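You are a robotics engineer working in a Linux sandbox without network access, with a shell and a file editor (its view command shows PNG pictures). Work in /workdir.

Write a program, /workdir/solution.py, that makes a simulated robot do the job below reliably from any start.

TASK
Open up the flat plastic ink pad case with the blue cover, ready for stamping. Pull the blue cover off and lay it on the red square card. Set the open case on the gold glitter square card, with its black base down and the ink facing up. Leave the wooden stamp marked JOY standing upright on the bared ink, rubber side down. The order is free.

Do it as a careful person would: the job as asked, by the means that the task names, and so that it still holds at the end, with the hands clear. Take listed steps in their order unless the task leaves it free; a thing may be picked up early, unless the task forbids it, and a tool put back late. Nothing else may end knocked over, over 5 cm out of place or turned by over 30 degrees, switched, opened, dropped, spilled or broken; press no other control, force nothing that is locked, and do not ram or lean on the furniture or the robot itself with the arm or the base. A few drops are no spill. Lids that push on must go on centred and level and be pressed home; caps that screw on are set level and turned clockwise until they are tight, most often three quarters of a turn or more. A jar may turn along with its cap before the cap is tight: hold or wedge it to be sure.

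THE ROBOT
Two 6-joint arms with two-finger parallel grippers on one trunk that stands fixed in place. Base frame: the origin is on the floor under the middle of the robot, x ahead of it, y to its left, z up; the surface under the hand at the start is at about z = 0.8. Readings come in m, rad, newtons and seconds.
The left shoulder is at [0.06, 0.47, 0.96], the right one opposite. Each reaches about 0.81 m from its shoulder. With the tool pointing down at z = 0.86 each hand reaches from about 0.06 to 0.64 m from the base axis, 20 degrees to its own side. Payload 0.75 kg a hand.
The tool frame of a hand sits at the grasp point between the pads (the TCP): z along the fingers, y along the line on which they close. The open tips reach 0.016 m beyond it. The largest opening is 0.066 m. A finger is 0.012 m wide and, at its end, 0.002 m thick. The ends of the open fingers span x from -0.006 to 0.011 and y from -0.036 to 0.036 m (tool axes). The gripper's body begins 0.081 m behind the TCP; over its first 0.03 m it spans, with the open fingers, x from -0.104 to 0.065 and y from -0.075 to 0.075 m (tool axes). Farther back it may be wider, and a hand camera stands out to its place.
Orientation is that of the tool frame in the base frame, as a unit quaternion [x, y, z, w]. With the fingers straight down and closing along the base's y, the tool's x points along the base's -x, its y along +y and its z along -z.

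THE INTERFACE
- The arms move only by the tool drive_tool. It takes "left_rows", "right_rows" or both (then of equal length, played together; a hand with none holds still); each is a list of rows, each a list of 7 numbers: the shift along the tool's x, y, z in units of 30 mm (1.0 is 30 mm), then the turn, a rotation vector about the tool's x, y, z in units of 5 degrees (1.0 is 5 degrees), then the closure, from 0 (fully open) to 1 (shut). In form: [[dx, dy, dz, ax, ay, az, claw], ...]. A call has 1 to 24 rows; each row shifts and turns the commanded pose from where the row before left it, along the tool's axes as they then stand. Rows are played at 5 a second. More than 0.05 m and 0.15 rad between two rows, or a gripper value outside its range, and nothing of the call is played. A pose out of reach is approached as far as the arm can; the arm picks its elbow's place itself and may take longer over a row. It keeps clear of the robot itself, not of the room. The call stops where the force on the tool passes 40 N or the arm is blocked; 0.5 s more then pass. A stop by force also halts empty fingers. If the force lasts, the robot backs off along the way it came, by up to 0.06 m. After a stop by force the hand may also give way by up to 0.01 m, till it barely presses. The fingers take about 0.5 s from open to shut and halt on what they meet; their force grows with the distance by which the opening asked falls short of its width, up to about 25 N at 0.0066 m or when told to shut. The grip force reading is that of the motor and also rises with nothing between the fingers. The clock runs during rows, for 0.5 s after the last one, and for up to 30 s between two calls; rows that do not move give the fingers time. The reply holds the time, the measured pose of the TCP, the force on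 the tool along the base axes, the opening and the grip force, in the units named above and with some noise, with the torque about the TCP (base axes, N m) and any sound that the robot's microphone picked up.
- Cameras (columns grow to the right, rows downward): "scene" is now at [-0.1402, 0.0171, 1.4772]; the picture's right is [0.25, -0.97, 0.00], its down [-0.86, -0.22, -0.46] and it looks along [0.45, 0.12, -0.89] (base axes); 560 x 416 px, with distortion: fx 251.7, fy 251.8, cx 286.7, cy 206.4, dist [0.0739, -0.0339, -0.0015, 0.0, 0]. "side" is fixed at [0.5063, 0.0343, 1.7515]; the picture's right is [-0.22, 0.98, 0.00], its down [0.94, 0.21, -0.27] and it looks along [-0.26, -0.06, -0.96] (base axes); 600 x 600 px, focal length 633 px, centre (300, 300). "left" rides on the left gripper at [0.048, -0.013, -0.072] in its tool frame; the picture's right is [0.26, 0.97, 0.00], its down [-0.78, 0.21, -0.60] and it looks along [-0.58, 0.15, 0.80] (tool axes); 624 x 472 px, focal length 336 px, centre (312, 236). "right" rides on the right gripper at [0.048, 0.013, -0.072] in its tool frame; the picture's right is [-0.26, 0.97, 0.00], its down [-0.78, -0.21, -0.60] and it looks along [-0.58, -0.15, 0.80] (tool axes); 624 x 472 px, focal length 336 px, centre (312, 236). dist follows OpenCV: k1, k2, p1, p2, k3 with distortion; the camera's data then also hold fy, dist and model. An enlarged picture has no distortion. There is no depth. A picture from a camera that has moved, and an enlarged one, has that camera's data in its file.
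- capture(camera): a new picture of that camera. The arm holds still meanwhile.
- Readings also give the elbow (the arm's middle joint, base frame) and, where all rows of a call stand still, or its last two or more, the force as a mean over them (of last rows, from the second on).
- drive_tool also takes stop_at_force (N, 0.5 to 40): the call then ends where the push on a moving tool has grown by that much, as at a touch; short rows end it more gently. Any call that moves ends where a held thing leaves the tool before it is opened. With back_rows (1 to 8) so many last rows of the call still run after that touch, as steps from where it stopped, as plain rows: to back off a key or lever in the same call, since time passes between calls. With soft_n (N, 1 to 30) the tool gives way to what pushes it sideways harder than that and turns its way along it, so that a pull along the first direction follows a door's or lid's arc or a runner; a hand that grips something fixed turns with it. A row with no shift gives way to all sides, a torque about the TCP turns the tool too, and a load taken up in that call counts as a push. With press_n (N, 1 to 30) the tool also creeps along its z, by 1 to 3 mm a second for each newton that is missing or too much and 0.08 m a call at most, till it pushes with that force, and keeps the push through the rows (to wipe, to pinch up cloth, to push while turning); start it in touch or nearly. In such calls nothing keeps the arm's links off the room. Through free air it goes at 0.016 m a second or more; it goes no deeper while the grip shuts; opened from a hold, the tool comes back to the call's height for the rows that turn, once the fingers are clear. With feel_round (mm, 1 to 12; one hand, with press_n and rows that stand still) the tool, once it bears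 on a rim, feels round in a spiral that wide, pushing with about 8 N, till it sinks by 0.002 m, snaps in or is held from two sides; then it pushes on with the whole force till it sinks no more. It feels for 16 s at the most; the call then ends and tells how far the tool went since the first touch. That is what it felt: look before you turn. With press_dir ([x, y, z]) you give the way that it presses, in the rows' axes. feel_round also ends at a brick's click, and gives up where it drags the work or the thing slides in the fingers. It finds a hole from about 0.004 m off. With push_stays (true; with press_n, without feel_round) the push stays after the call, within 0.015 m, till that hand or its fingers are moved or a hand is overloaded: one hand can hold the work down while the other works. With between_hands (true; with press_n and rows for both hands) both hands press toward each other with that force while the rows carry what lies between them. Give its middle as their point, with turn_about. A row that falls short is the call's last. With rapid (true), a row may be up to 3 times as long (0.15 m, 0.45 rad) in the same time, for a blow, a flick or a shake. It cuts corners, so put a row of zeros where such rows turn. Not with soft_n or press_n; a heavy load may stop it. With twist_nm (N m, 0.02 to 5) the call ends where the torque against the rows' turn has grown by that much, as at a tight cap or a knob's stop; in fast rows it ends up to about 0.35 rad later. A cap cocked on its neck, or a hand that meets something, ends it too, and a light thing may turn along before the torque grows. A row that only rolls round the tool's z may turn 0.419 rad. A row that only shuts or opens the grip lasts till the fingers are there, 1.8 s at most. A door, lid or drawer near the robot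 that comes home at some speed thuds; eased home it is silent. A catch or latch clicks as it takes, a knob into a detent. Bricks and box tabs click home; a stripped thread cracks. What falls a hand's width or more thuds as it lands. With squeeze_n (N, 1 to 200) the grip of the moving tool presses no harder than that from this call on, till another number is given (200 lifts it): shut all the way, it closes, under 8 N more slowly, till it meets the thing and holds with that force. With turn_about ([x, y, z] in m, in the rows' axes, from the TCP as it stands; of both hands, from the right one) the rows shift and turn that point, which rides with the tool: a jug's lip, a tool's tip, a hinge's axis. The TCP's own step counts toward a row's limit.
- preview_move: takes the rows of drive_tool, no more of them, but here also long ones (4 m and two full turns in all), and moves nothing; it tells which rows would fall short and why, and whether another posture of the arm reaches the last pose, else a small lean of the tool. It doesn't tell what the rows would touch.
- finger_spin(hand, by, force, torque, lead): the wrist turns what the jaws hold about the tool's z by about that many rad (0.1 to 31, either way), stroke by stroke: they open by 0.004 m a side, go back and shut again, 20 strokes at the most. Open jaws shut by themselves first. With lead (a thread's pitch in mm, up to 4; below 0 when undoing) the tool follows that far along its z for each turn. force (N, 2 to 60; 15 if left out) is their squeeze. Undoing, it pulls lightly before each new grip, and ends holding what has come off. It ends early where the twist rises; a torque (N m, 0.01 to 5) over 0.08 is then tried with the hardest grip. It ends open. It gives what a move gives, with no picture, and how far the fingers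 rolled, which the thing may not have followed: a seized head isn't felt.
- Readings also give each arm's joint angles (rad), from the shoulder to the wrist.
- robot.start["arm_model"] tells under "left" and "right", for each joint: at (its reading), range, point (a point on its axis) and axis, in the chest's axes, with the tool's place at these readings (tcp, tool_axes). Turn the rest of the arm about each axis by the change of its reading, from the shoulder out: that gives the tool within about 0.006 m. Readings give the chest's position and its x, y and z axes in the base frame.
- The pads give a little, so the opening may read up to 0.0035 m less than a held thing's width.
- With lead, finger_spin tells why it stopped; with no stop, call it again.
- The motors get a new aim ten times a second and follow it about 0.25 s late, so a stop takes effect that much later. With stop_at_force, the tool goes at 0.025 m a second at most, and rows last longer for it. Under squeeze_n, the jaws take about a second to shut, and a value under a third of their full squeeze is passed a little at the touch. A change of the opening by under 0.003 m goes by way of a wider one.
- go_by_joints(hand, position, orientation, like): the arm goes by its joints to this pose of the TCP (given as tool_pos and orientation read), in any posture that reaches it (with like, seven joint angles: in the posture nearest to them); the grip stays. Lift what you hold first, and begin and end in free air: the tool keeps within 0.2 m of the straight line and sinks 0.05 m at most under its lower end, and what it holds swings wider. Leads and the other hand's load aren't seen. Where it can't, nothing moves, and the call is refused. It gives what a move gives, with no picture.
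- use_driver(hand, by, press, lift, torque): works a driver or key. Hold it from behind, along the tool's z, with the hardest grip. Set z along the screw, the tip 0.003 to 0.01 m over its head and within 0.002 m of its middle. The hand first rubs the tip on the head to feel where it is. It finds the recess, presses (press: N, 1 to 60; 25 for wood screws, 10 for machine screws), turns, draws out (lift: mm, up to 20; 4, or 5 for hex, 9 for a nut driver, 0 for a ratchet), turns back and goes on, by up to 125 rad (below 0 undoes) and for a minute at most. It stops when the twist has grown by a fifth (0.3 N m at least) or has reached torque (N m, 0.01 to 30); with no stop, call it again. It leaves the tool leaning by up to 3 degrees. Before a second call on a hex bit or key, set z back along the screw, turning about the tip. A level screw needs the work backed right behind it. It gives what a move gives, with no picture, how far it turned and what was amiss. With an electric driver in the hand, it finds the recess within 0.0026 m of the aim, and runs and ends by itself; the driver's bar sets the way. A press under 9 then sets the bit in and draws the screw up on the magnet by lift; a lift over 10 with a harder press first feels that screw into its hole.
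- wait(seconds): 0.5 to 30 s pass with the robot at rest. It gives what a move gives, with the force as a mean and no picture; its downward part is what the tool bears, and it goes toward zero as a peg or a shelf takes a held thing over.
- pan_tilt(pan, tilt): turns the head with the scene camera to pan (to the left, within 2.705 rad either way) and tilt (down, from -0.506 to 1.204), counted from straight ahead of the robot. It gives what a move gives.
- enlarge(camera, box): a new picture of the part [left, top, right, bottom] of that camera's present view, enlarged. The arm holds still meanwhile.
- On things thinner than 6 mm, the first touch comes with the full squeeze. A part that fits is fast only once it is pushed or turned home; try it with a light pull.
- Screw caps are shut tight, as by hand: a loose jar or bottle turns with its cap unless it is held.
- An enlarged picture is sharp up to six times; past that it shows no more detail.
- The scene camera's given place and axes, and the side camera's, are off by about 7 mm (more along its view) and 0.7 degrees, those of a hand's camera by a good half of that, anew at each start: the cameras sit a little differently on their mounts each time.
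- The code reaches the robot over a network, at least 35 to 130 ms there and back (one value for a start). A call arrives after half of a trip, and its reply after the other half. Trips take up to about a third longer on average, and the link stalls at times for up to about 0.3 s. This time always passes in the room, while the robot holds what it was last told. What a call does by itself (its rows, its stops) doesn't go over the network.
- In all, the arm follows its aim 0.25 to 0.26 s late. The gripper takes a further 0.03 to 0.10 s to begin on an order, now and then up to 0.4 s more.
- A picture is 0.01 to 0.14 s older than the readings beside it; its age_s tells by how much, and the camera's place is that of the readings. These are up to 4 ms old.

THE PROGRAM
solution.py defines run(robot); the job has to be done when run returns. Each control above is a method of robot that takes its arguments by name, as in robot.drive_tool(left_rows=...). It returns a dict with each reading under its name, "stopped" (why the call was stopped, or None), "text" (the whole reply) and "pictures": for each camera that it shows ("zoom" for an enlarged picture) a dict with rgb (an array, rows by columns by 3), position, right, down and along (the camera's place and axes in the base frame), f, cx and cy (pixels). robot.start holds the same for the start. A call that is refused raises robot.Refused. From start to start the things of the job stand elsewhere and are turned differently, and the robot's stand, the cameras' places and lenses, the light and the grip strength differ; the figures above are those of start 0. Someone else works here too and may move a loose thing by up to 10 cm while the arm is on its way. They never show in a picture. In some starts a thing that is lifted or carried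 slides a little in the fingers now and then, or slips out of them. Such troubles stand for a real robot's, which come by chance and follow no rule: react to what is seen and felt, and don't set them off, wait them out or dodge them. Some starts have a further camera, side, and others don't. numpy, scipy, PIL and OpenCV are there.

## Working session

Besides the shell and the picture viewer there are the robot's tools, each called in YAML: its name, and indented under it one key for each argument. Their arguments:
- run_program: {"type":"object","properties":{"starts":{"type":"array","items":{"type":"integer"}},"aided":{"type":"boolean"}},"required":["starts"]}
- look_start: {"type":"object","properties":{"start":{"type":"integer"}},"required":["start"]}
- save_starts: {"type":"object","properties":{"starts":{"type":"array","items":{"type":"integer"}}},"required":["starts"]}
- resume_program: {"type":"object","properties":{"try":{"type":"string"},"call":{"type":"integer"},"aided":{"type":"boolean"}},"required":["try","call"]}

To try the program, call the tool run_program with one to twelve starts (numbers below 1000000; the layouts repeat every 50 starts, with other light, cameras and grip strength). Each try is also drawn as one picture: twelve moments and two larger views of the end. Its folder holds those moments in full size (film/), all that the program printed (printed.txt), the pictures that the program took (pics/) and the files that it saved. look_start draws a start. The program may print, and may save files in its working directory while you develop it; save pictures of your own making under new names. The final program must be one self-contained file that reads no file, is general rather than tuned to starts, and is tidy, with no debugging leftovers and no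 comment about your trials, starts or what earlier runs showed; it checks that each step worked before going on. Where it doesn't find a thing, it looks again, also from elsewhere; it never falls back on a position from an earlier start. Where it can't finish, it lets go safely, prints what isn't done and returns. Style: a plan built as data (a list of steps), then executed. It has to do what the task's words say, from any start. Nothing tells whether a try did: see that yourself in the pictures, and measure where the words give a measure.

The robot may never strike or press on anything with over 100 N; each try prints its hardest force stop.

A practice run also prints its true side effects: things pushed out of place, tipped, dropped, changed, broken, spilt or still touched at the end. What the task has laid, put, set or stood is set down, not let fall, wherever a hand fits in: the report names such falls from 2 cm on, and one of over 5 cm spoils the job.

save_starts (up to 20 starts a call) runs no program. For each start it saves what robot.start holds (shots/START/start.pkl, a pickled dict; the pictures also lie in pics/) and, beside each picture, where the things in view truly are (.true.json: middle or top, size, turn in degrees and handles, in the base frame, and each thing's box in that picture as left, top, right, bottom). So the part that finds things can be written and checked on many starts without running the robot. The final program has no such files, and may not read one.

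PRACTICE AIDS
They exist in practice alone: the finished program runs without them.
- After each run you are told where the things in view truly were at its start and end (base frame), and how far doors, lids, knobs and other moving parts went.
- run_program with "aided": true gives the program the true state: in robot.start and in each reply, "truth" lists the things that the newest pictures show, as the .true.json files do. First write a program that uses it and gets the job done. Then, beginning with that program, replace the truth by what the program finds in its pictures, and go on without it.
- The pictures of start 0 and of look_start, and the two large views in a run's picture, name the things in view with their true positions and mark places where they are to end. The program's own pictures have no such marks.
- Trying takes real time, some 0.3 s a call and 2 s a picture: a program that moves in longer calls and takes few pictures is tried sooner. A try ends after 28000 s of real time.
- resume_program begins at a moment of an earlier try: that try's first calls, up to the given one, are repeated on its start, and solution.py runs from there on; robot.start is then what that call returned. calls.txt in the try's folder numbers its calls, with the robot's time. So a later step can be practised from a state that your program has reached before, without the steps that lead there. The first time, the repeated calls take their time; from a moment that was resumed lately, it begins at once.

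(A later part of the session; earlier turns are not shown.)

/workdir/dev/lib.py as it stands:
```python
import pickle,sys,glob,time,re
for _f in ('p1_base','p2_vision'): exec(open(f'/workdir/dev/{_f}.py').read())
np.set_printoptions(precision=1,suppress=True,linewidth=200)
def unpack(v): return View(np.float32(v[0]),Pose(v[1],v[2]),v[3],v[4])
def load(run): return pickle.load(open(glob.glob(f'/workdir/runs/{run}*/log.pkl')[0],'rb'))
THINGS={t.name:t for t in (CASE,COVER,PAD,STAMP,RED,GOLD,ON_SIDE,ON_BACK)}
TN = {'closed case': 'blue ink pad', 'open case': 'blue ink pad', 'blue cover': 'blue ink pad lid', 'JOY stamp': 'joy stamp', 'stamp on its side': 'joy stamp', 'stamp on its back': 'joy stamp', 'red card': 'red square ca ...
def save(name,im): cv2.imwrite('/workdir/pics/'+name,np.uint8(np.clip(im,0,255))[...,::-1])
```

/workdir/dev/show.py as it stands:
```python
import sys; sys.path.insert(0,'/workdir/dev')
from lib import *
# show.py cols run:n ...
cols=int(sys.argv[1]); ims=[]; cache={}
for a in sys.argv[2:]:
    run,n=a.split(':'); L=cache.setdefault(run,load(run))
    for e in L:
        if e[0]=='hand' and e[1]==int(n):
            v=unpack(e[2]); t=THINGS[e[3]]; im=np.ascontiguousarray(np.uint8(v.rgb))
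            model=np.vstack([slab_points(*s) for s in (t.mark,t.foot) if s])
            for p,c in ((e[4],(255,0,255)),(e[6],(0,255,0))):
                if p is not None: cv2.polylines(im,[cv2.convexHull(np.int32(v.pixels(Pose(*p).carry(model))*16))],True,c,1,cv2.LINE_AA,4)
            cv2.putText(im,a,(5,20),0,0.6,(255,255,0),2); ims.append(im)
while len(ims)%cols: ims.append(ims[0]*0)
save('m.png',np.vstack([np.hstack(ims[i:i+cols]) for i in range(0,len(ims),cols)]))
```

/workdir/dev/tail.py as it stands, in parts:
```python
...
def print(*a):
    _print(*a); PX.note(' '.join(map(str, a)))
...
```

run_program:
  starts: [59,60,61,62,63,64,66,67,68,69]
  aided: true

```text
start 59: the program ran to its end; ended at 249 s after 191 calls; force stops 0; side effects: none; picture: runs/027_start59/film.png
truly, at the start (base frame, m): blue ink pad middle [0.47, 0.02, 0.807], turned -90.0 degrees; red square card middle [0.387, 0.16, 0.8], turned 67.0 degrees; gold glitter card middle [0.385, -0.11, 0.8], turned 81.0 degrees; joy stamp middle [0.415, -0.257, 0.813], turned -61.0 degrees; blue ink pad lid middle [0.47, 0.02, 0.812], turned -90.0 degrees; teal sparkle pen middle [0.527, -0.365, 0.806], turned 92.0 degrees; silver sparkle pen middle [0.564, -0.368, 0.806], turned 95.0 degrees; teal pen cap middle [0.529, -0.42, 0.806], turned 92.0 degrees; gold sparkle pen middle [0.601, -0.372, 0.806], turned 98.0 degrees; silver pen cap middle [0.569, -0.424, 0.806], turned 95.0 degrees; wax picker middle [0.635, -0.347, 0.804], turned -3.0 degrees; gold pen cap middle [0.608, -0.427, 0.806], turned 98.0 degrees; medium snowflake die middle [0.545, -0.525, 0.8], turned -90.0 degrees; small acrylic block middle [0.612, -0.008, 0.809], turned -75.0 degrees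; medium silver snowflake middle [0.627, 0.002, 0.804], turned -88.0 degrees; large acrylic block middle [0.555, 0.275, 0.806], turned -82.0 degrees
truly, at the end (base frame, m): blue ink pad middle [0.387, -0.107, 0.807], turned -99.0 degrees; red square card middle [0.387, 0.16, 0.8], turned 67.0 degrees; gold glitter card middle [0.385, -0.11, 0.8], turned 81.0 degrees; joy stamp middle [0.389, -0.105, 0.827], turned -99.0 degrees; teal sparkle pen middle [0.527, -0.365, 0.806], turned 92.0 degrees; teal pen cap middle [0.529, -0.42, 0.806], turned 92.0 degrees; silver sparkle pen middle [0.564, -0.368, 0.806], turned 95.0 degrees; blue ink pad lid middle [0.388, 0.16, 0.806], turned -112.0 degrees; large acrylic block middle [0.555, 0.275, 0.806], turned -82.0 degrees; silver pen cap middle [0.569, -0.424, 0.806], turned 95.0 degrees; white background card middle [0.57, 0.4, 0.8], turned -94.0 degrees; gold sparkle pen middle [0.601, -0.372, 0.806], turned 98.0 degrees; red stopper pin middle [0.598, -0.245, 0.802], turned -165.0 degrees; gold pen cap middle [0.608, -0.427, 0.806], turned 98.0 degrees; wax picker middle [0.635, -0.347, 0.804], turned -3.0 degrees; medium snowflake die middle [0.545, -0.525, 0.8], turned -90.0 degrees
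Step: bring the closed case within reach of both hands
Step: pull the blue cover off
Step: lay the cover on the red card
Step: set the open case on the gold card
Trouble: the open case has been moved
Step: set the open case on the gold card
Trouble: stopped in row 4 (right hand): the held thing left the tool; the commanded pose is now the measured one; the open case has left the right hand
Step: set the open case on the gold card
Step: stand the JOY stamp on the ink
All done.
RESULT blue ink pad lid [1. 0. 6.] yaw 1 tilt 0
RESULT blue ink pad [2. 3. 7.] yaw 0 tilt 0
RESULT joy stamp [ 2.  2. 20.] yaw 0 tilt 0

start 60: the program ran to its end; ended at 209 s after 160 calls; force stops 0; side effects: none; picture: runs/027_start60/film.png
truly, at the start (base frame, m): blue ink pad middle [0.47, 0.02, 0.807], turned -90.0 degrees; red square card middle [0.38, 0.19, 0.8], turned -29.0 degrees; gold glitter card middle [0.405, -0.108, 0.8], turned -79.0 degrees; joy stamp middle [0.358, -0.284, 0.813], turned -105.0 degrees; blue ink pad lid middle [0.47, 0.02, 0.812], turned -90.0 degrees; teal sparkle pen middle [0.527, -0.365, 0.806], turned 92.0 degrees; silver sparkle pen middle [0.564, -0.368, 0.806], turned 95.0 degrees; teal pen cap middle [0.529, -0.42, 0.806], turned 92.0 degrees; gold sparkle pen middle [0.601, -0.372, 0.806], turned 98.0 degrees; silver pen cap middle [0.569, -0.424, 0.806], turned 95.0 degrees; wax picker middle [0.635, -0.347, 0.804], turned -3.0 degrees; gold pen cap middle [0.608, -0.427, 0.806], turned 98.0 degrees; medium snowflake die middle [0.545, -0.525, 0.8], turned -90.0 degrees; small acrylic block middle [0.612, -0.008, 0.809], turned -75.0 degrees; medium silver snowflake middle [0.627, 0.002, 0.804], turned -88.0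 degrees; large acrylic block middle [0.555, 0.275, 0.806], turned -82.0 degrees
truly, at the end (base frame, m): blue ink pad middle [0.403, -0.101, 0.807], turned -79.0 degrees; red square card middle [0.38, 0.19, 0.8], turned -29.0 degrees; gold glitter card middle [0.405, -0.108, 0.8], turned -79.0 degrees; joy stamp middle [0.406, -0.11, 0.827], turned -80.0 degrees; teal sparkle pen middle [0.527, -0.365, 0.806], turned 92.0 degrees; blue ink pad lid middle [0.383, 0.187, 0.806], turned -118.0 degrees; teal pen cap middle [0.529, -0.42, 0.806], turned 92.0 degrees; silver sparkle pen middle [0.564, -0.368, 0.806], turned 95.0 degrees; large acrylic block middle [0.555, 0.275, 0.806], turned -82.0 degrees; white background card middle [0.57, 0.4, 0.8], turned -94.0 degrees; silver pen cap middle [0.569, -0.424, 0.806], turned 95.0 degrees; gold sparkle pen middle [0.601, -0.372, 0.806], turned 98.0 degrees; red stopper pin middle [0.598, -0.245, 0.802], turned -165.0 degrees; gold pen cap middle [0.608, -0.427, 0.806], turned 98.0 degrees; wax picker middle [0.635, -0.347, 0.804], turned -3.0 degrees; medium snowflake die middle [0.545, -0.525, 0.8], turned -90.0 degrees
Step: bring the closed case within reach of both hands
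Step: pull the blue cover off
Step: lay the cover on the red card
Step: set the open case on the gold card
Trouble: stopped in row 4 (right hand): the held thing left the tool; the commanded pose is now the measured one; the open case has left the right hand
Step: stand the JOY stamp on the ink
All done.
RESULT blue ink pad lid [ 3. -3.  6.] yaw 1 tilt 0
RESULT blue ink pad [-2.  7.  7.] yaw 0 tilt 0
RESULT joy stamp [ 3. -9. 20.] yaw -1 tilt 0

start 61: the program ran to its end; ended at 207 s after 165 calls; force stops 0; side effects: none; picture: runs/027_start61/film.png
truly, at the start (base frame, m): blue ink pad middle [0.47, 0.12, 0.807], turned -90.0 degrees; red square card middle [0.346, 0.274, 0.8], turned -42.0 degrees; gold glitter card middle [0.467, -0.097, 0.8], turned 8.0 degrees; joy stamp middle [0.358, -0.058, 0.813], turned 8.0 degrees; blue ink pad lid middle [0.47, 0.12, 0.812], turned -90.0 degrees; teal sparkle pen middle [0.527, -0.264, 0.806], turned 92.0 degrees; silver sparkle pen middle [0.564, -0.268, 0.806], turned 95.0 degrees; teal pen cap middle [0.529, -0.32, 0.806], turned 92.0 degrees; gold sparkle pen middle [0.601, -0.272, 0.806], turned 98.0 degrees; silver pen cap middle [0.569, -0.324, 0.806], turned 95.0 degrees; wax picker middle [0.635, -0.247, 0.804], turned -3.0 degrees; gold pen cap middle [0.608, -0.327, 0.806], turned 98.0 degrees; small acrylic block middle [0.612, 0.092, 0.809], turned -75.0 degrees; medium snowflake die middle [0.545, -0.425, 0.8], turned -90.0 degrees; medium silver snowflake middle [0.627, 0.103, 0.804], turned -88.0 degrees; glue nozzle middle [0.667, 0.112, 0.816], turned -5.0 degrees
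truly, at the end (base frame, m): blue ink pad middle [0.471, -0.096, 0.807], turned -82.0 degrees; red square card middle [0.346, 0.274, 0.8], turned -42.0 degrees; gold glitter card middle [0.467, -0.097, 0.8], turned 8.0 degrees; joy stamp middle [0.472, -0.093, 0.827], turned -82.0 degrees; blue ink pad lid middle [0.34, 0.274, 0.806], turned -131.0 degrees; teal pen cap middle [0.529, -0.32, 0.806], turned 92.0 degrees; large acrylic block middle [0.555, 0.375, 0.806], turned -82.0 degrees; teal sparkle pen middle [0.527, -0.264, 0.806], turned 92.0 degrees; silver pen cap middle [0.569, -0.324, 0.806], turned 95.0 degrees; medium snowflake die middle [0.545, -0.425, 0.8], turned -90.0 degrees; silver sparkle pen middle [0.564, -0.268, 0.806], turned 95.0 degrees; gold pen cap middle [0.608, -0.327, 0.806], turned 98.0 degrees; gold sparkle pen middle [0.601, -0.272, 0.806], turned 98.0 degrees; white background card middle [0.57, 0.5, 0.8], turned -94.0 degrees; wax picker middle [0.635, -0.247, 0.804], turned -3.0 degrees; cream note card middle [0.655, 0.375, 0.8], turned -87.0 degrees
Step: bring the closed case within reach of both hands
Step: pull the blue cover off
Step: lay the cover on the red card
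Step: set the open case on the gold card
Step: stand the JOY stamp on the ink
All done.
RESULT blue ink pad lid [-6.  0.  6.] yaw 1 tilt 0
RESULT blue ink pad [4. 1. 7.] yaw 0 tilt 0
RESULT joy stamp [ 1.  3. 20.] yaw 0 tilt 0

start 62: the program ran to its end; ended at 207 s after 159 calls; force stops 0; side effects: none; picture: runs/027_start62/film.png
truly, at the start (base frame, m): blue ink pad middle [0.42, 0.07, 0.807], turned -90.0 degrees; red square card middle [0.391, 0.248, 0.8], turned -125.0 degrees; gold glitter card middle [0.369, -0.055, 0.8], turned -40.0 degrees; joy stamp middle [0.339, -0.16, 0.813], turned -151.0 degrees; blue ink pad lid middle [0.42, 0.07, 0.812], turned -90.0 degrees; small acrylic block middle [0.562, 0.042, 0.809], turned -75.0 degrees; medium silver snowflake middle [0.577, 0.052, 0.804], turned -88.0 degrees; large acrylic block middle [0.505, 0.325, 0.806], turned -82.0 degrees; glue nozzle middle [0.617, 0.062, 0.816], turned -5.0 degrees; fine-tip glue bottle middle [0.614, 0.022, 0.816], turned -5.0 degrees; teal sparkle pen middle [0.477, -0.315, 0.806], turned 92.0 degrees; small silver snowflake middle [0.619, 0.083, 0.804], turned -67.0 degrees; white card panel middle [0.618, 0.045, 0.804], turned -129.0 degrees; grid paper pad middle [0.624, 0.039, 0.802], turned -90.0 degrees; silver sparkle pen middle [0.514, -0.318, 0.806], turned 95.0 degrees; large silver snowflake middle [0.634, 0.016, 0.804], turned -33.0 degrees
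truly, at the end (base frame, m): blue ink pad middle [0.37, -0.054, 0.807], turned -41.0 degrees; red square card middle [0.392, 0.247, 0.8], turned -125.0 degrees; gold glitter card middle [0.368, -0.055, 0.8], turned -40.0 degrees; joy stamp middle [0.372, -0.051, 0.827], turned 139.0 degrees; blue ink pad lid middle [0.393, 0.248, 0.806], turned -125.0 degrees; teal sparkle pen middle [0.477, -0.315, 0.806], turned 92.0 degrees; teal pen cap middle [0.479, -0.37, 0.806], turned 92.0 degrees; large acrylic block middle [0.505, 0.325, 0.806], turned -82.0 degrees; silver sparkle pen middle [0.514, -0.318, 0.806], turned 95.0 degrees; silver pen cap middle [0.519, -0.374, 0.806], turned 95.0 degrees; gold sparkle pen middle [0.551, -0.322, 0.806], turned 98.0 degrees; gold pen cap middle [0.558, -0.377, 0.806], turned 98.0 degrees; white background card middle [0.52, 0.45, 0.8], turned -94.0 degrees; medium snowflake die middle [0.495, -0.475, 0.8], turned -90.0 degrees; wax picker middle [0.585, -0.297, 0.804], turned -3.0 degrees; cream note card middle [0.605, 0.325, 0.8], turned -87.0 degrees
Step: bring the closed case within reach of both hands
Step: pull the blue cover off
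Step: lay the cover on the red card
Step: set the open case on the gold card
Step: stand the JOY stamp on the ink
All done.
RESULT blue ink pad lid [1. 1. 6.] yaw 0 tilt 0
RESULT blue ink pad [2. 1. 7.] yaw -1 tilt 0
RESULT joy stamp [ 2.  3. 20.] yaw 0 tilt 0

start 63: the program ran to its end; ended at 195 s after 154 calls; force stops 0; side effects: none; picture: runs/027_start63/film.png
truly, at the start (base frame, m): blue ink pad middle [0.47, 0.07, 0.807], turned -90.0 degrees; red square card middle [0.392, 0.265, 0.8], turned -5.0 degrees; gold glitter card middle [0.333, -0.076, 0.8], turned -84.0 degrees; joy stamp middle [0.442, -0.28, 0.813], turned -139.0 degrees; blue ink pad lid middle [0.47, 0.07, 0.812], turned -90.0 degrees; teal pen cap middle [0.529, -0.37, 0.806], turned 92.0 degrees; teal sparkle pen middle [0.527, -0.314, 0.806], turned 92.0 degrees; silver sparkle pen middle [0.564, -0.318, 0.806], turned 95.0 degrees; silver pen cap middle [0.569, -0.374, 0.806], turned 95.0 degrees; gold sparkle pen middle [0.601, -0.322, 0.806], turned 98.0 degrees; medium snowflake die middle [0.545, -0.475, 0.8], turned -90.0 degrees; gold pen cap middle [0.608, -0.377, 0.806], turned 98.0 degrees; small acrylic block middle [0.612, 0.042, 0.809], turned -75.0 degrees; medium silver snowflake middle [0.627, 0.053, 0.804], turned -88.0 degrees; wax picker middle [0.635, -0.297, 0.804], turned -3.0 degrees; fine-tip glue bottle middle [0.664, 0.022, 0.816], turned -5.0 degrees
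truly, at the end (base frame, m): blue ink pad middle [0.331, -0.075, 0.807], turned -83.0 degrees; red square card middle [0.392, 0.265, 0.8], turned -5.0 degrees; gold glitter card middle [0.333, -0.075, 0.8], turned -84.0 degrees; joy stamp middle [0.328, -0.07, 0.827], turned -84.0 degrees; blue ink pad lid middle [0.397, 0.263, 0.806], turned -94.0 degrees; teal sparkle pen middle [0.527, -0.314, 0.806], turned 92.0 degrees; teal pen cap middle [0.529, -0.37, 0.806], turned 92.0 degrees; silver sparkle pen middle [0.564, -0.318, 0.806], turned 95.0 degrees; large acrylic block middle [0.555, 0.325, 0.806], turned -82.0 degrees; silver pen cap middle [0.569, -0.374, 0.806], turned 95.0 degrees; gold sparkle pen middle [0.601, -0.322, 0.806], turned 98.0 degrees; medium snowflake die middle [0.545, -0.475, 0.8], turned -90.0 degrees; gold pen cap middle [0.608, -0.377, 0.806], turned 98.0 degrees; white background card middle [0.57, 0.45, 0.8], turned -94.0 degrees; wax picker middle [0.635, -0.297, 0.804], turned -3.0 degrees; cream note card middle [0.655, 0.325, 0.8], turned -87.0 degrees
truly, parts that move: die press crank turns from 0 (shut) to 1440 (open) degrees: 0 at the start, 0 to 0 on the way, 0 at the end
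Step: bring the closed case within reach of both hands
Step: pull the blue cover off
Step: lay the cover on the red card
Step: set the open case on the gold card
Step: stand the JOY stamp on the ink
All done.
RESULT blue ink pad lid [ 5. -2.  6.] yaw 1 tilt 0
RESULT blue ink pad [-2.  0.  7.] yaw 1 tilt 0
RESULT joy stamp [-3.  5. 20.] yaw -1 tilt 0

start 64: the program ran to its end; ended at 195 s after 139 calls; force stops 0; side effects: none; picture: runs/027_start64/film.png
truly, at the start (base frame, m): blue ink pad middle [0.42, 0.07, 0.807], turned -90.0 degrees; red square card middle [0.396, 0.251, 0.8], turned -76.0 degrees; gold glitter card middle [0.277, -0.028, 0.8], turned -142.0 degrees; joy stamp middle [0.443, -0.155, 0.813], turned -98.0 degrees; blue ink pad lid middle [0.42, 0.07, 0.812], turned -90.0 degrees; teal sparkle pen middle [0.477, -0.314, 0.806], turned 92.0 degrees; silver sparkle pen middle [0.514, -0.318, 0.806], turned 95.0 degrees; teal pen cap middle [0.479, -0.37, 0.806], turned 92.0 degrees; gold sparkle pen middle [0.551, -0.322, 0.806], turned 98.0 degrees; silver pen cap middle [0.519, -0.374, 0.806], turned 95.0 degrees; wax picker middle [0.585, -0.297, 0.804], turned -3.0 degrees; small acrylic block middle [0.562, 0.042, 0.809], turned -75.0 degrees; gold pen cap middle [0.558, -0.377, 0.806], turned 98.0 degrees; medium silver snowflake middle [0.577, 0.053, 0.804], turned -88.0 degrees; large acrylic block middle [0.505, 0.325, 0.806], turned -82.0 degrees; glue nozzle middle [0.617, 0.062, 0.816], turned -5.0 degrees
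truly, at the end (base frame, m): blue ink pad middle [0.28, -0.031, 0.807], turned -140.0 degrees; red square card middle [0.396, 0.251, 0.8], turned -76.0 degrees; gold glitter card middle [0.277, -0.028, 0.8], turned -142.0 degrees; joy stamp middle [0.283, -0.034, 0.827], turned -140.0 degrees; teal sparkle pen middle [0.477, -0.314, 0.806], turned 92.0 degrees; teal pen cap middle [0.479, -0.37, 0.806], turned 92.0 degrees; blue ink pad lid middle [0.406, 0.247, 0.806], turned -75.0 degrees; silver sparkle pen middle [0.514, -0.318, 0.806], turned 95.0 degrees; silver pen cap middle [0.519, -0.374, 0.806], turned 95.0 degrees; large acrylic block middle [0.505, 0.325, 0.806], turned -82.0 degrees; gold sparkle pen middle [0.551, -0.322, 0.806], turned 98.0 degrees; gold pen cap middle [0.558, -0.377, 0.806], turned 98.0 degrees; medium snowflake die middle [0.495, -0.475, 0.8], turned -90.0 degrees; wax picker middle [0.585, -0.297, 0.804], turned -3.0 degrees; white background card middle [0.52, 0.45, 0.8], turned -94.0 degrees; red stopper pin middle [0.548, -0.195, 0.802], turned -165.0 degrees
truly, parts that move: die press crank turns from 0 (shut) to 1440 (open) degrees: 0 at the start, 0 to 0 on the way, 0 at the end
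Step: pull the blue cover off
Step: lay the cover on the red card
Step: set the open case on the gold card
Step: stand the JOY stamp on the ink
All done.
RESULT blue ink pad lid [10. -4.  6.] yaw 1 tilt 0
RESULT blue ink pad [ 3. -3.  7.] yaw 2 tilt 0
RESULT joy stamp [ 3. -3. 20.] yaw 0 tilt 0

start 66: the program ran to its end; ended at 240 s after 195 calls; force stops 0; side effects: none; picture: runs/027_start66/film.png
truly, at the start (base frame, m): blue ink pad middle [0.42, 0.17, 0.807], turned -90.0 degrees; red square card middle [0.38, 0.386, 0.8], turned -130.0 degrees; gold glitter card middle [0.381, 0.026, 0.8], turned -37.0 degrees; joy stamp middle [0.43, -0.182, 0.813], turned 129.0 degrees; blue ink pad lid middle [0.42, 0.17, 0.812], turned -90.0 degrees; small acrylic block middle [0.562, 0.142, 0.809], turned -75.0 degrees; teal sparkle pen middle [0.477, -0.215, 0.806], turned 92.0 degrees; medium silver snowflake middle [0.577, 0.152, 0.804], turned -88.0 degrees; silver sparkle pen middle [0.514, -0.218, 0.806], turned 95.0 degrees; teal pen cap middle [0.479, -0.27, 0.806], turned 92.0 degrees; fine-tip glue bottle middle [0.614, 0.122, 0.816], turned -5.0 degrees; glue nozzle middle [0.617, 0.162, 0.816], turned -5.0 degrees; white card panel middle [0.618, 0.145, 0.804], turned -129.0 degrees; small silver snowflake middle [0.619, 0.183, 0.804], turned -67.0 degrees; grid paper pad middle [0.624, 0.139, 0.802], turned -90.0 degrees; gold sparkle pen middle [0.551, -0.222, 0.806], turned 98.0 degrees
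truly, at the end (base frame, m): blue ink pad middle [0.387, 0.025, 0.807], turned -125.0 degrees; red square card middle [0.379, 0.386, 0.8], turned -130.0 degrees; gold glitter card middle [0.381, 0.026, 0.8], turned -37.0 degrees; joy stamp middle [0.389, 0.026, 0.827], turned 55.0 degrees; blue ink pad lid middle [0.381, 0.386, 0.806], turned -129.0 degrees; teal pen cap middle [0.479, -0.27, 0.806], turned 92.0 degrees; medium snowflake die middle [0.495, -0.375, 0.8], turned -90.0 degrees; silver pen cap middle [0.519, -0.274, 0.806], turned 95.0 degrees; teal sparkle pen middle [0.477, -0.215, 0.806], turned 92.0 degrees; large acrylic block middle [0.505, 0.425, 0.806], turned -82.0 degrees; die press crank middle [0.597, -0.495, 0.926], turned to 0.0 degrees (shut 0.0, open 1440.0); gold pen cap middle [0.558, -0.277, 0.806], turned 98.0 degrees; silver sparkle pen middle [0.514, -0.218, 0.806], turned 95.0 degrees; gold sparkle pen middle [0.551, -0.222, 0.806], turned 98.0 degrees; wax picker middle [0.585, -0.197, 0.804], turned -3.0 degrees; cream note card middle [0.605, 0.425, 0.8], turned -87.0 degrees
truly, parts that move: die press crank turns from 0 (shut) to 1440 (open) degrees: 0 at the start, 0 to 0 on the way, 0 at the end; die press bed slides from 0 (shut) to 220 (open) mm: 0 at the start, 0 to 0 on the way, 0 at the end
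Step: bring the closed case within reach of both hands
Step: pull the blue cover off
Step: lay the cover on the red card
Step: set the open case on the gold card
Step: stand the JOY stamp on the ink
Step: stand the JOY stamp on the ink
All done.
RESULT blue ink pad lid [2. 0. 6.] yaw 1 tilt 0
RESULT blue ink pad [ 6. -1.  7.] yaw 2 tilt 0
RESULT joy stamp [ 2.  1. 20.] yaw 0 tilt 0

start 67: the program ran to its end; ended at 195 s after 147 calls; force stops 0; side effects: none; picture: runs/027_start67/film.png
truly, at the start (base frame, m): blue ink pad middle [0.42, 0.07, 0.807], turned -90.0 degrees; red square card middle [0.395, 0.253, 0.8], turned -46.0 degrees; gold glitter card middle [0.326, -0.015, 0.8], turned -157.0 degrees; joy stamp middle [0.355, -0.123, 0.813], turned -41.0 degrees; blue ink pad lid middle [0.42, 0.07, 0.812], turned -90.0 degrees; teal sparkle pen middle [0.477, -0.314, 0.806], turned 92.0 degrees; silver sparkle pen middle [0.514, -0.318, 0.806], turned 95.0 degrees; teal pen cap middle [0.479, -0.37, 0.806], turned 92.0 degrees; gold sparkle pen middle [0.551, -0.322, 0.806], turned 98.0 degrees; silver pen cap middle [0.519, -0.374, 0.806], turned 95.0 degrees; wax picker middle [0.585, -0.297, 0.804], turned -3.0 degrees; small acrylic block middle [0.562, 0.042, 0.809], turned -75.0 degrees; gold pen cap middle [0.558, -0.377, 0.806], turned 98.0 degrees; medium silver snowflake middle [0.577, 0.053, 0.804], turned -88.0 degrees; fine-tip glue bottle middle [0.614, 0.022, 0.816], turned -5.0 degrees; large acrylic block middle [0.505, 0.325, 0.806], turned -82.0 degrees
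truly, at the end (base frame, m): blue ink pad middle [0.327, -0.016, 0.807], turned -67.0 degrees; red square card middle [0.396, 0.252, 0.8], turned -46.0 degrees; gold glitter card middle [0.326, -0.015, 0.8], turned -157.0 degrees; joy stamp middle [0.325, -0.014, 0.827], turned -65.0 degrees; blue ink pad lid middle [0.39, 0.256, 0.806], turned -47.0 degrees; teal sparkle pen middle [0.477, -0.314, 0.806], turned 92.0 degrees; teal pen cap middle [0.479, -0.37, 0.806], turned 92.0 degrees; large acrylic block middle [0.505, 0.325, 0.806], turned -82.0 degrees; silver sparkle pen middle [0.514, -0.318, 0.806], turned 95.0 degrees; silver pen cap middle [0.519, -0.374, 0.806], turned 95.0 degrees; gold sparkle pen middle [0.551, -0.322, 0.806], turned 98.0 degrees; gold pen cap middle [0.558, -0.377, 0.806], turned 98.0 degrees; medium snowflake die middle [0.495, -0.475, 0.8], turned -90.0 degrees; white background card middle [0.52, 0.45, 0.8], turned -94.0 degrees; wax picker middle [0.585, -0.297, 0.804], turned -3.0 degrees; cream note card middle [0.605, 0.325, 0.8], turned -87.0 degrees
Step: bring the closed case within reach of both hands
Trouble: stopped in row 6 (left hand): the held thing left the tool; the commanded pose is now the measured one; the closed case has left the left hand
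Step: pull the blue cover off
Step: lay the cover on the red card
Step: set the open case on the gold card
Step: stand the JOY stamp on the ink
All done.
RESULT blue ink pad lid [-6.  4.  6.] yaw -1 tilt 0
RESULT blue ink pad [ 1. -1.  7.] yaw 0 tilt 0
RESULT joy stamp [-2.  2. 20.] yaw 2 tilt 0

start 68: the program ran to its end; ended at 310 s after 263 calls; force stops 0; side effects: none; picture: runs/027_start68/film.png
truly, at the start (base frame, m): blue ink pad middle [0.42, 0.07, 0.807], turned -90.0 degrees; red square card middle [0.344, 0.261, 0.8], turned -23.0 degrees; gold glitter card middle [0.36, -0.043, 0.8], turned 163.0 degrees; joy stamp middle [0.394, -0.154, 0.813], turned 94.0 degrees; blue ink pad lid middle [0.42, 0.07, 0.812], turned -90.0 degrees; small acrylic block middle [0.562, 0.042, 0.809], turned -75.0 degrees; medium silver snowflake middle [0.577, 0.052, 0.804], turned -88.0 degrees; glue nozzle middle [0.617, 0.062, 0.816], turned -5.0 degrees; fine-tip glue bottle middle [0.614, 0.022, 0.816], turned -5.0 degrees; teal sparkle pen middle [0.477, -0.315, 0.806], turned 92.0 degrees; small silver snowflake middle [0.619, 0.083, 0.804], turned -67.0 degrees; white card panel middle [0.618, 0.045, 0.804], turned -129.0 degrees; large acrylic block middle [0.505, 0.325, 0.806], turned -82.0 degrees; grid paper pad middle [0.624, 0.039, 0.802], turned -90.0 degrees; silver sparkle pen middle [0.514, -0.318, 0.806], turned 95.0 degrees; large silver snowflake middle [0.634, 0.016, 0.804], turned -33.0 degrees
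truly, at the end (base frame, m): blue ink pad middle [0.363, -0.029, 0.807], turned -113.0 degrees; red square card middle [0.345, 0.26, 0.8], turned -23.0 degrees; gold glitter card middle [0.36, -0.042, 0.8], turned 163.0 degrees; joy stamp middle [0.366, -0.029, 0.827], turned 67.0 degrees; teal sparkle pen middle [0.477, -0.315, 0.806], turned 92.0 degrees; teal pen cap middle [0.479, -0.37, 0.806], turned 92.0 degrees; blue ink pad lid middle [0.343, 0.26, 0.806], turned -112.0 degrees; silver sparkle pen middle [0.514, -0.318, 0.806], turned 95.0 degrees; large acrylic block middle [0.505, 0.325, 0.806], turned -82.0 degrees; silver pen cap middle [0.519, -0.374, 0.806], turned 95.0 degrees; gold sparkle pen middle [0.551, -0.322, 0.806], turned 98.0 degrees; gold pen cap middle [0.558, -0.377, 0.806], turned 98.0 degrees; medium snowflake die middle [0.495, -0.475, 0.8], turned -90.0 degrees; white background card middle [0.52, 0.45, 0.8], turned -94.0 degrees; wax picker middle [0.585, -0.297, 0.804], turned -3.0 degrees; red stopper pin middle [0.548, -0.195, 0.802], turned -165.0 degrees
Step: bring the closed case within reach of both hands
Trouble: the left hand can't get to [0.3 0.1 0.8]
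Step: bring the closed case within reach of both hands
Step: pull the blue cover off
Step: lay the cover on the red card
Step: set the open case on the gold card
Step: stand the JOY stamp on the ink
Trouble: stopped in row 9 (right hand): the held thing left the tool; the commanded pose is now the measured one; the JOY stamp has left the right hand
Step: stand the JOY stamp on the ink
Trouble: the right hand does not come to rest at the JOY stamp
Step: stand the JOY stamp on the ink
All done.
RESULT blue ink pad lid [-2.  0.  6.] yaw 1 tilt 0
RESULT blue ink pad [ 3. 13.  7.] yaw -6 tilt 0
RESULT joy stamp [ 3.  0. 20.] yaw 0 tilt 0

start 69: the program ran to its end; ended at 203 s after 158 calls; force stops 0; side effects: none; picture: runs/027_start69/film.png
truly, at the start (base frame, m): blue ink pad middle [0.42, 0.07, 0.807], turned -90.0 degrees; red square card middle [0.394, 0.347, 0.8], turned -157.0 degrees; gold glitter card middle [0.383, -0.032, 0.8], turned 100.0 degrees; joy stamp middle [0.297, -0.127, 0.813], turned -167.0 degrees; blue ink pad lid middle [0.42, 0.07, 0.812], turned -90.0 degrees; small acrylic block middle [0.562, 0.042, 0.809], turned -75.0 degrees; medium silver snowflake middle [0.577, 0.052, 0.804], turned -88.0 degrees; teal sparkle pen middle [0.477, -0.315, 0.806], turned 92.0 degrees; glue nozzle middle [0.617, 0.062, 0.816], turned -5.0 degrees; fine-tip glue bottle middle [0.614, 0.022, 0.816], turned -5.0 degrees; silver sparkle pen middle [0.514, -0.318, 0.806], turned 95.0 degrees; small silver snowflake middle [0.619, 0.083, 0.804], turned -67.0 degrees; white card panel middle [0.618, 0.045, 0.804], turned -129.0 degrees; large acrylic block middle [0.505, 0.325, 0.806], turned -82.0 degrees; grid paper pad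 middle [0.624, 0.039, 0.802], turned -90.0 degrees; teal pen cap middle [0.479, -0.37, 0.806], turned 92.0 degrees
truly, at the end (base frame, m): blue ink pad middle [0.383, -0.029, 0.807], turned -80.0 degrees; red square card middle [0.394, 0.347, 0.8], turned -157.0 degrees; gold glitter card middle [0.383, -0.032, 0.8], turned 100.0 degrees; joy stamp middle [0.386, -0.025, 0.827], turned 100.0 degrees; blue ink pad lid middle [0.394, 0.346, 0.806], turned -66.0 degrees; large acrylic block middle [0.505, 0.325, 0.806], turned -82.0 degrees; teal sparkle pen middle [0.477, -0.315, 0.806], turned 92.0 degrees; teal pen cap middle [0.479, -0.37, 0.806], turned 92.0 degrees; silver sparkle pen middle [0.514, -0.318, 0.806], turned 95.0 degrees; silver pen cap middle [0.519, -0.374, 0.806], turned 95.0 degrees; gold sparkle pen middle [0.551, -0.322, 0.806], turned 98.0 degrees; white background card middle [0.52, 0.45, 0.8], turned -94.0 degrees; gold pen cap middle [0.558, -0.377, 0.806], turned 98.0 degrees; medium snowflake die middle [0.495, -0.475, 0.8], turned -90.0 degrees; wax picker middle [0.585, -0.297, 0.804], turned -3.0 degrees; cream note card middle [0.605, 0.325, 0.8], turned -87.0 degrees
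Step: bring the closed case within reach of both hands
Step: pull the blue cover off
Step: lay the cover on the red card
Step: set the open case on the gold card
Step: stand the JOY stamp on the ink
All done.
RESULT blue ink pad lid [ 0. -1.  6.] yaw 1 tilt 0
RESULT blue ink pad [0. 3. 7.] yaw 0 tilt 0
RESULT joy stamp [ 3.  4. 20.] yaw 0 tilt 0
```

```bash
cd /workdir; f() { grep -E "^ *[0-9]+ " runs/$1/trace.txt | awk -v a=$2 -v b=$3 '$1>=a && $1<=b' | sed 's/| other.*//' | cut -c1-130; echo; }; n=$(grep "SEE . open case" runs/027_start60/trace.txt | tail -1 | awk '{print $1}'); f 027_start60 $((n-2)) 160 | grep -v "HEAD \(red\|blue\)"; n=$(grep "SEE . red card" runs/027_start64/trace.txt | head -1 | awk '{print $1}'); f 027_start64 $((n-2)) $((n+22)) | grep -v "HEAD \(JOY\|open\|gold\)"; f 027_start68 11 40 | grep -v "HEAD \(JOY\|red\|gold\)" | grep -v "  [lr]  1 rows"
```

```text
140 SEE r JOY stamp [ 358.7 -276.6  834.5] yaw 75.2 tilt [-0.5 -0.2] | off [ 1.  -0.3  0.5] | true [360, -281, 849] y-105 t1
141   r 14 rows -> [393.8 -49.6 848.5] op 29.2 F [-14.5 -12.9   1.2] 
142 SEE r open case [ 401.1 -111.2  786.4] yaw 100.7 tilt [-0. -0.] | off [ -0.2  -6.4 -12.7] | true [402, -102, 807] y-79 t0
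143   r  4 rows -> [ 404.9 -119.3  845.8] op 29.2 F [14.7 11.6 -7.2] 
144 SEE r JOY stamp [ 401.2 -111.8  821.8] yaw 100.2 tilt [ 3.6 -0.1] | off [-0.9 -0.4 -3.8] | true [404, -112, 837] y-80 t4
145   r  2 rows -> [ 402.2 -117.9  843.6] op 29.2 F [16.9  9.3 -5.6] 
146   r  1 rows -> [ 403.3 -118.2  841.1] op 29.2 F [1.  1.3 4.7] 
147   r  1 rows -> [ 404.  -118.8  838.5] op 29.2 F [1.3 1.4 4.9] 
148   r  1 rows -> [ 404.4 -118.8  836.3] op 29.2 F [4.  2.7 6.2] 
149   r  1 rows -> [ 404.6 -118.5  835.9] op 29.2 F [5.4 3.  7. ] 
150   r  1 rows -> [ 405.  -118.   835.6] op 29.2 F [ 1.7 -0.7  9.3] 
151   r  1 rows -> [ 405.3 -117.5  835.1] op 29.2 F [ 0.8 -0.1 11. ] 
152   r  1 rows -> [ 405.2 -117.2  835.1] op 29.2 F [-0.1 -0.5 -0.5] 
153   r  3 rows -> [ 405.4 -117.2  835.3] op 48.1 F [-0.9 -1.1 -1.2] 
154   r  5 rows -> [ 408.9 -140.   903.6] op 48.1 F [-2.6  0.  -9.4] 
155   r  8 rows -> [ 387.3 -331.1 1031.2] op 66.0 F [-1.   1.  -9.8] 
160 HEAD JOY stamp [ 410.6 -114.   813.5] yaw -80.0 tilt [-0. -0.] | true [406, -110, 827] y-80 t0
160 HEAD open case [ 408.6 -106.6  800. ] yaw 100.7 tilt [ 0. -0.] | true [403, -101, 807] y-79 t0
160 HEAD gold card [ 410. -112.  800.] yaw 10.0 tilt [0. 0.] | true [405, -108, 800] y-79 t0
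160 All done.
160 RESULT blue ink pad lid [ 3. -3.  6.] yaw 1 tilt 0
160 RESULT blue ink pad [-2.  7.  7.] yaw 0 tilt 0
160 RESULT joy stamp [ 3. -9. 20.] yaw -1 tilt 0

 48 SEE l blue cover [418.  158.7 829.2] yaw -90.7 tilt [ 1.  -0.4] | off [ 0.6 -0.5 -0.2] | true [422, 160, 842] y-90 t0
 48 Step: lay the cover on the red card
 49   l  4 rows -> [404.  208.3 848.7] op 51.2 F [15.8 -5.2 -5.7] 
 50 SEE l red card [392.  250.6 795.5] yaw -76.4 tilt [ 0. -0.] | off [-2.7  2.3  2.1] | true [396, 251, 800] y-76 t0
 51   l  4 rows -> [385.5 272.7 848.3] op 51.2 F [13.6 -5.6 -6.8] 
 52 SEE l blue cover [391.2 250.2 830.6] yaw -76.2 tilt [-1.   0.1] | off [0.1 1.  0.2] | true [396, 250, 842] y-76 t2
 53   l  3 rows -> [388.4 272.3 820.6] op 51.2 F [-12.1   3.    5.2] 
 54   l  1 rows -> [389.4 271.9 819.1] op 51.2 F [-7.   1.4  5.8] 
 55   l  1 rows -> [389.9 272.2 816.2] op 51.2 F [-7.1  2.2  5.5] 
 56   l  1 rows -> [391.1 272.  816.1] op 51.2 F [ 0.8 -1.   4.9] 
 57   l  1 rows -> [391.5 271.7 813.2] op 51.2 F [ 0.  -0.9  5.3] 
 58   l  1 rows -> [391.6 272.  812.8] op 51.2 F [ 5.7 -1.3  6.6] 
 59   l  1 rows -> [392.1 271.7 811.5] op 51.2 F [ 2.6  1.2 11.1] 
 60   l  1 rows -> [392.2 271.5 811.5] op 51.2 F [ 2.1  1.9 14.4] 
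 61   l  1 rows -> [392.6 271.2 811.9] op 51.2 F [ 4.6  0.3 -1.7] 
 62   l  3 rows -> [393.1 270.6 812.5] op 66.0 F [ 3.  -1.3  0.2] 
 63   l  5 rows -> [388.  292.6 879.4] op 66.0 F [ -2.4  -1.  -10.4] 
 64   l  6 rows -> [ 392.4  333.7 1029.3] op 66.0 F [-0.8 -2.  -9.3] 
 69 HEAD blue cover [404.7 235.5 800. ] yaw 104.4 tilt [0. 0.] | true [406, 247, 806] y-75 t0
 69 HEAD red card [394.  237.9 800. ] yaw 14.1 tilt [-0.  0.] | true [396, 251, 800] y-76 t0
 69 Step: set the open case on the gold card
 70   l 12 rows -> [422.7  84.1 885.3] op 66.0 F [-12.5  11.9   1. ] 
 71 SEE l open case [418.6  71.1 793.3] yaw -90.4 tilt [-1.3  0.6] | off [-1.  -3.5 -6.7] | true [421, 75, 807] y-90 t0
 72   l  5 rows -> [417.8  82.3 831.9] op 66.0 F [ 5.  -2.2  5.6] 

 11 HEAD closed case [417.8  79.9 800. ] yaw 89.9 tilt [ 0. -0.] | true [420, 70, 807] y-90 t0
 11 Step: bring the closed case within reach of both hands
 12   l 12 rows -> [417.4  90.3 884.8] op 66.0 F [-13.2  10.7   1.6] 
 13 SEE l closed case [419.4  69.6 794.7] yaw -93.0 tilt [-1.6 -0.2] | off [  1.6 -10.2  -5.3] | true [420, 70, 807] y-90 t0
 14   l  4 rows -> [417.5  78.6 840.1] op 66.0 F [-11.9  11.4   3.2] 
 17 SEE l closed case [417.9  69.3 795.4] yaw -90.2 tilt [ 0.2 -0.2] | off [-0.2  0.   0.7] | true [420, 70, 807] y-90 t0
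 18   l  2 rows -> [417.9  78.7 818.5] op 66.0 F [ 5.  -3.   4.9] 
 20 SEE l closed case [418.1  69.2 795.5] yaw -90.2 tilt [-0.   0.4] | off [ 0.1  0.1 -0. ] | true [420, 70, 807] y-90 t0
 21   l  3 rows -> [417.5  78.2 814.3] op 51.6 F [ 2.9 -1.1  5.6] 
 22   l  4 rows -> [416.6  77.3 850.1] op 52.1 F [-2.8  2.1 -8.3] 
 23 SEE l closed case [439.6  69.8 834.2] yaw -179.3 tilt [ 2.3 -1.4] | off [22.5  1.3  3. ] | true [420, 70, 807] y-90 t0
 23 Trouble: the left hand can't get to [0.3 0.1 0.8]
 26   l  3 rows -> [416.9  76.3 852.3] op 65.8 F [ 2.9 -1.4 -0.4] 
 27   l  5 rows -> [415.3  95.9 921.1] op 65.8 F [-2.7  1.  -9.1] 
 28   l  9 rows -> [ 387.5  330.  1033.6] op 65.8 F [-2.1 -0.7 -9.4] 
 33 HEAD closed case [416.7  77.8 800. ] yaw 90.3 tilt [ 0. -0.] | true [419, 68, 807] y-89 t0
 33 Step: bring the closed case within reach of both hands
 34   l 12 rows -> [416.3  76.6 884.8] op 65.8 F [-13.7  10.9   1.9] 
 35 SEE l closed case [417.8  67.9 794.7] yaw -89.3 tilt [-0.3 -0.5] | off [ 0.8  0.7 -5.3] | true [419, 68, 807] y-89 t0
 36   l  4 rows -> [417.1  77.  838.8] op 65.8 F [ 4.  -1.8  6.4] 
 38 SEE l closed case [417.   67.2 795. ] yaw -89.8 tilt [0.3 0.1] | off [-0.2 -0.   0.2] | true [419, 68, 807] y-89 t0
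 39   l  2 rows -> [416.1  76.7 817.1] op 65.8 F [ 3.6 -2.8  5.6] 
```

```bash
cd /workdir; grep -E "^ *[0-9]+ " runs/027_start68/trace.txt | awk '$1>=21 && $1<=27' | cut -c1-150; sed -n 22,28p runs/027_start68/calls.txt | cut -c1-200; python3 dev/show.py 2 027_start60:142 027_start60:144 027_start68:20 027_start68:23
```

```text
 21   l  3 rows -> [417.5  78.2 814.3] op 51.6 F [ 2.9 -1.1  5.6] | other z 1033.5 op 66.0 
 22   l  4 rows -> [416.6  77.3 850.1] op 52.1 F [-2.8  2.1 -8.3] | other z 1033.6 op 66.0 
 23 SEE l closed case [439.6  69.8 834.2] yaw -179.3 tilt [ 2.3 -1.4] | off [22.5  1.3  3. ] | true [420, 70, 807] y-90 t0
 23 Trouble: the left hand can't get to [0.3 0.1 0.8]
 24   l  1 rows -> [417.7  75.8 852.8] op 13.2 F [ 6.9 -5.   0.8] | other z 1033.9 op 66.0 t: 33.7
 25   l  1 rows -> [417.4  76.  852.6] op 0.0 F [-5.1  4.  -1.7] | other z 1033.9 op 66.0 
 26   l  3 rows -> [416.9  76.3 852.3] op 65.8 F [ 2.9 -1.4 -0.4] | other z 1033.9 op 66.0 
 27   l  5 rows -> [415.3  95.9 921.1] op 65.8 F [-2.7  1.  -9.1] | other z 1033.9 op 66.0 
22 32.3 s drive_tool
23 32.3 s capture
24 33.7 s drive_tool
25 34.4 s drive_tool
26 36.0 s drive_tool
27 37.5 s drive_tool
28 39.9 s drive_tool
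```

View /workdir/pics/m.png

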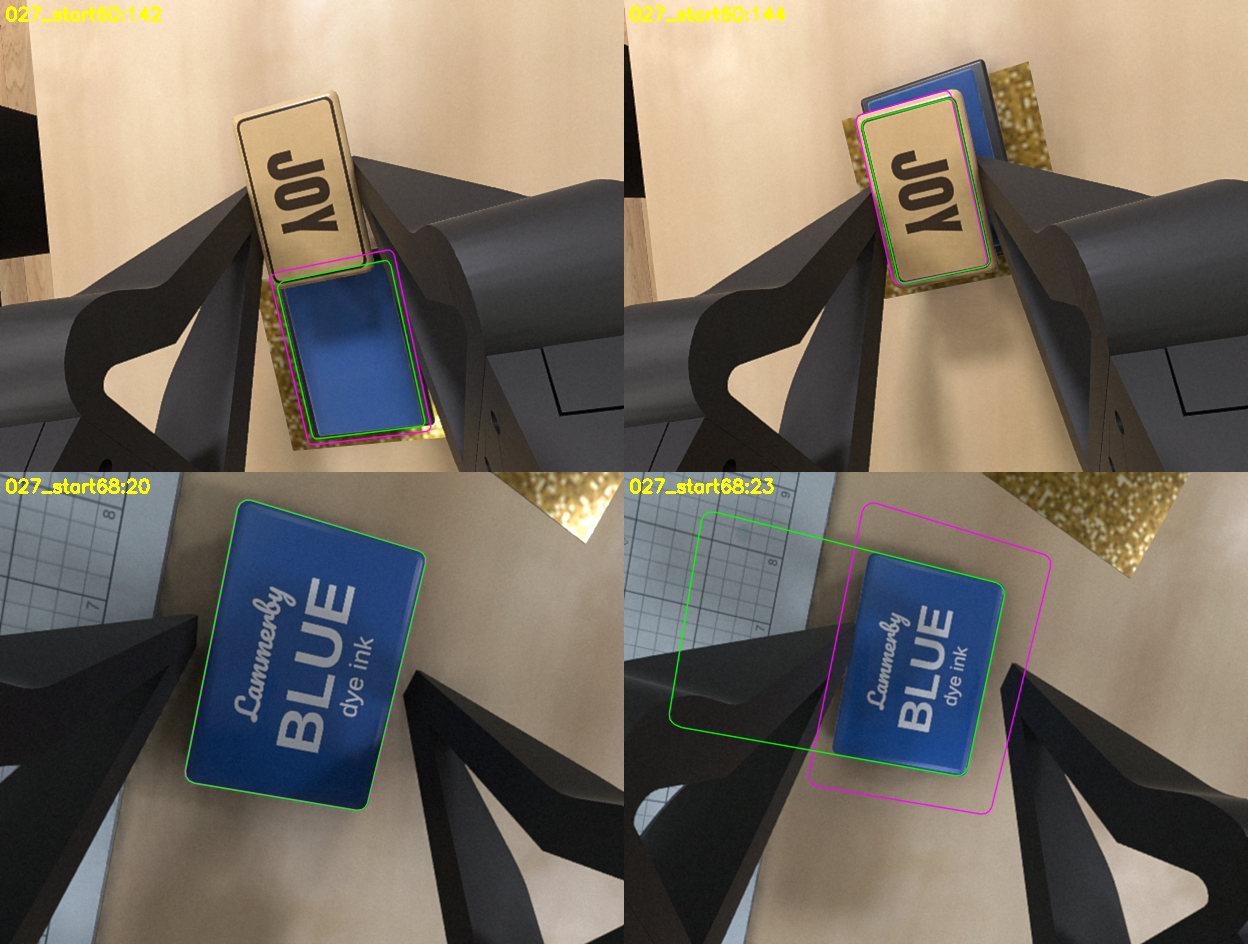

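```bash
cd /workdir; cat > dev/aims.py <<'E'
import sys; sys.path.insert(0,'/workdir/dev')
from lib import *
import os
# aim error of aim_at under different slacks, and drift while lowering
runs=[os.path.basename(d) for a in sys.argv[1:] for d in sorted(glob.glob('/workdir/runs/'+a+'*')) if os.path.exists(d+'/log.pkl')]
cases=[]
for run in runs:
    L=[e for e in load(run) if e[0]=='hand']
    moves={}
    for line in open(f'/workdir/runs/{run}/trace.txt'):
        m=re.match(r' *(\d+)   ([lr]) +(\d+) rows -> \[(.*?)\] op ([\d.]+)',line)
        if m: moves[int(m[1])]=(m[2],int(m[3]),np.array(m[4].split(),float),float(m[5]))
    for e,f in zip(L,L[1:]):
        if e[5][0] and e[6] and f[6] and f[5][2] and f[3]==f[5][2][0] and f[1]==e[1]+2:
            if TN[e[3]] not in e[7] or TN[f[3]] not in f[7]: continue
            true=np.array(e[7][TN[e[3]]]['centre'])-f[7][TN[f[3]]]['centre']
            n=f[1]+1; op=moves[f[1]-1][3]; path=[]
            while n in moves and abs(moves[n][3]-op)<3: path.append(moves[n][2]); n+=1
            goal=moves[f[1]-1][2][:2]+(e[6][0]-f[6][0])[:2]*1000
            cases.append(dict(run=run,e=e,f=f,true=true,goal=goal,path=np.array(path),start=moves[f[1]-1][2],side=moves[f[1]-1][0]))
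pickle.dump(cases,open('/workdir/dev/aims.pkl','wb'))
for name in ('red card','gold card','open case'):
    C=[c for c in cases if c['e'][3]==name and len(c['path'])>2]
    a=np.array([((c['e'][6][0]-c['f'][6][0])-c['true'])[:2]*1000 for c in C]); d=np.array([c['path'][-1][:2]-c['goal'] for c in C]); d2=np.array([c['path'][-2][:2]-c['goal'] for c in C])
    N=lambda x: np.linalg.norm(x,axis=1)
    print(name,len(C),'aim mean',a.mean(0),'rms %.1f max %.1f'%(np.sqrt((N(a)**2).mean()),N(a).max()),'| drift mean',d.mean(0),'rms %.1f max %.1f'%(np.sqrt((N(d)**2).mean()),N(d).max()),'| before relax rms %.1f'%np.sqrt((N(d2)**2).mean()))
    print('   dz',np.sort([(c['e'][6][0][2]-c['e'][4][0][2])*1000 for c in C]))
for c in cases:
    if len(c['path'])>2:
        u=c['goal']-np.array([60,470 if c['side']=='l' else -470]); u/=np.linalg.norm(u); t=np.array([-u[1],u[0]])*(1 if c['side']=='l' else -1)
        P=c['path'][:,:2]-c['goal']
        if np.linalg.norm(P[-1])>3.5: print(c['run'],c['f'][1],c['side'],'radial',P@u,'tang',P@t,'z',c['path'][:,2]-c['path'][-2,2])
E
python3 dev/aims.py 025 026 027
```

```text
red card 24 aim mean [-0.3  0.4] rms 1.7 max 4.3 | drift mean [ 1.3 -1.1] rms 2.8 max 6.6 | before relax rms 2.6
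   dz [-7.9 -6.  -1.1 -1.  -0.8 -0.2  0.5  0.6  0.7  0.9  1.   1.2  1.4  1.6  1.6  1.7  1.7  1.9  2.1  2.2  2.3  2.4  3.1  4.7]
gold card 23 aim mean [ 0.1 -1. ] rms 2.6 max 6.3 | drift mean [1.  0.4] rms 2.1 max 3.8 | before relax rms 1.8
   dz [0. 0. 0. 0. 0. 0. 0. 0. 0. 0. 0. 0. 0. 0. 0. 0. 0. 0. 0. 0. 0. 0. 0.]
open case 27 aim mean [ 1.5 -0.5] rms 3.7 max 9.6 | drift mean [0.8 0.9] rms 2.3 max 6.1 | before relax rms 2.0
   dz [-12.7 -11.   -7.4  -3.7  -3.1  -2.9  -2.7  -2.7  -2.3  -2.1  -2.1  -0.9  -0.7  -0.7  -0.5  -0.3  -0.3  -0.2  -0.2  -0.2  -0.2   0.    0.3   0.9   0.9   2.5   3.1]
025_start16 344 l radial [0.1 1.2 1.1 2.6 2.7 3.  3.4 3.5 3.9 4.7 5.9] tang [-0.7 -0.1  0.1  1.3  2.4  2.4  1.6  1.5  1.6  1.6  1.6] z [ 8.5  6.7  3.8  4.   2.5  0.4 -0.6 -0.7 -0.8  0.   2.5]
025_start19 54 l radial [-1.1 -1.3 -1.  -0.6  0.6  1.4  1.9] tang [-2.8 -3.3 -3.4 -3.1 -3.3 -3.6 -3.7] z [ 4.1  1.5  0.5 -0.1 -0.3  0.   0.4]
026_start53 57 l radial [0.8 0.6 0.9 1.6 2.3 2.3 3.4 3.6 3.8 3.8] tang [1.3 1.2 1.2 1.5 1.8 1.8 1.4 1.6 1.6 1.6] z [12.8  9.5  7.2  5.5  3.6  1.2  1.3  0.1  0.   0.3]
026_start56 93 l radial [-0.3  0.9  1.4  2.5  2.5  3.5  3.9  4. ] tang [1.3 1.5 1.9 2.4 2.3 2.6 2.5 2.5] z [7.  5.3 3.6 2.4 0.4 0.3 0.  0.2]
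026_start57 132 l radial [-2.4 -0.4  2.3  3.8  3.8] tang [-0.   0.3  0.2  0.3  0.4] z [ 4.1  0.2 -0.2  0.   0.1]
027_start63 78 l radial [0.3 1.2 1.8 3.  4.  4.1 4.3 4.5] tang [-1.4 -1.1 -0.8 -0.   0.2  0.1  0.1 -0.1] z [7.5 4.6 2.8 0.9 0.5 0.3 0.  0.1]
027_start64 52 l radial [2.2 3.3 3.6 4.7 5.2 5.1 5.7 5.9 6.4] tang [0.3 0.5 1.  1.5 1.4 1.7 1.7 1.6 1.6] z [9.1 7.6 4.7 4.6 1.7 1.3 0.  0.  0.4]
027_start64 124 r radial [-0.6 -0.3  0.1  2.   3.1  3.4] tang [1.3 1.5 1.3 0.9 1.5 1.9] z [5.1 1.8 1.2 0.7 0.  0.4]
```

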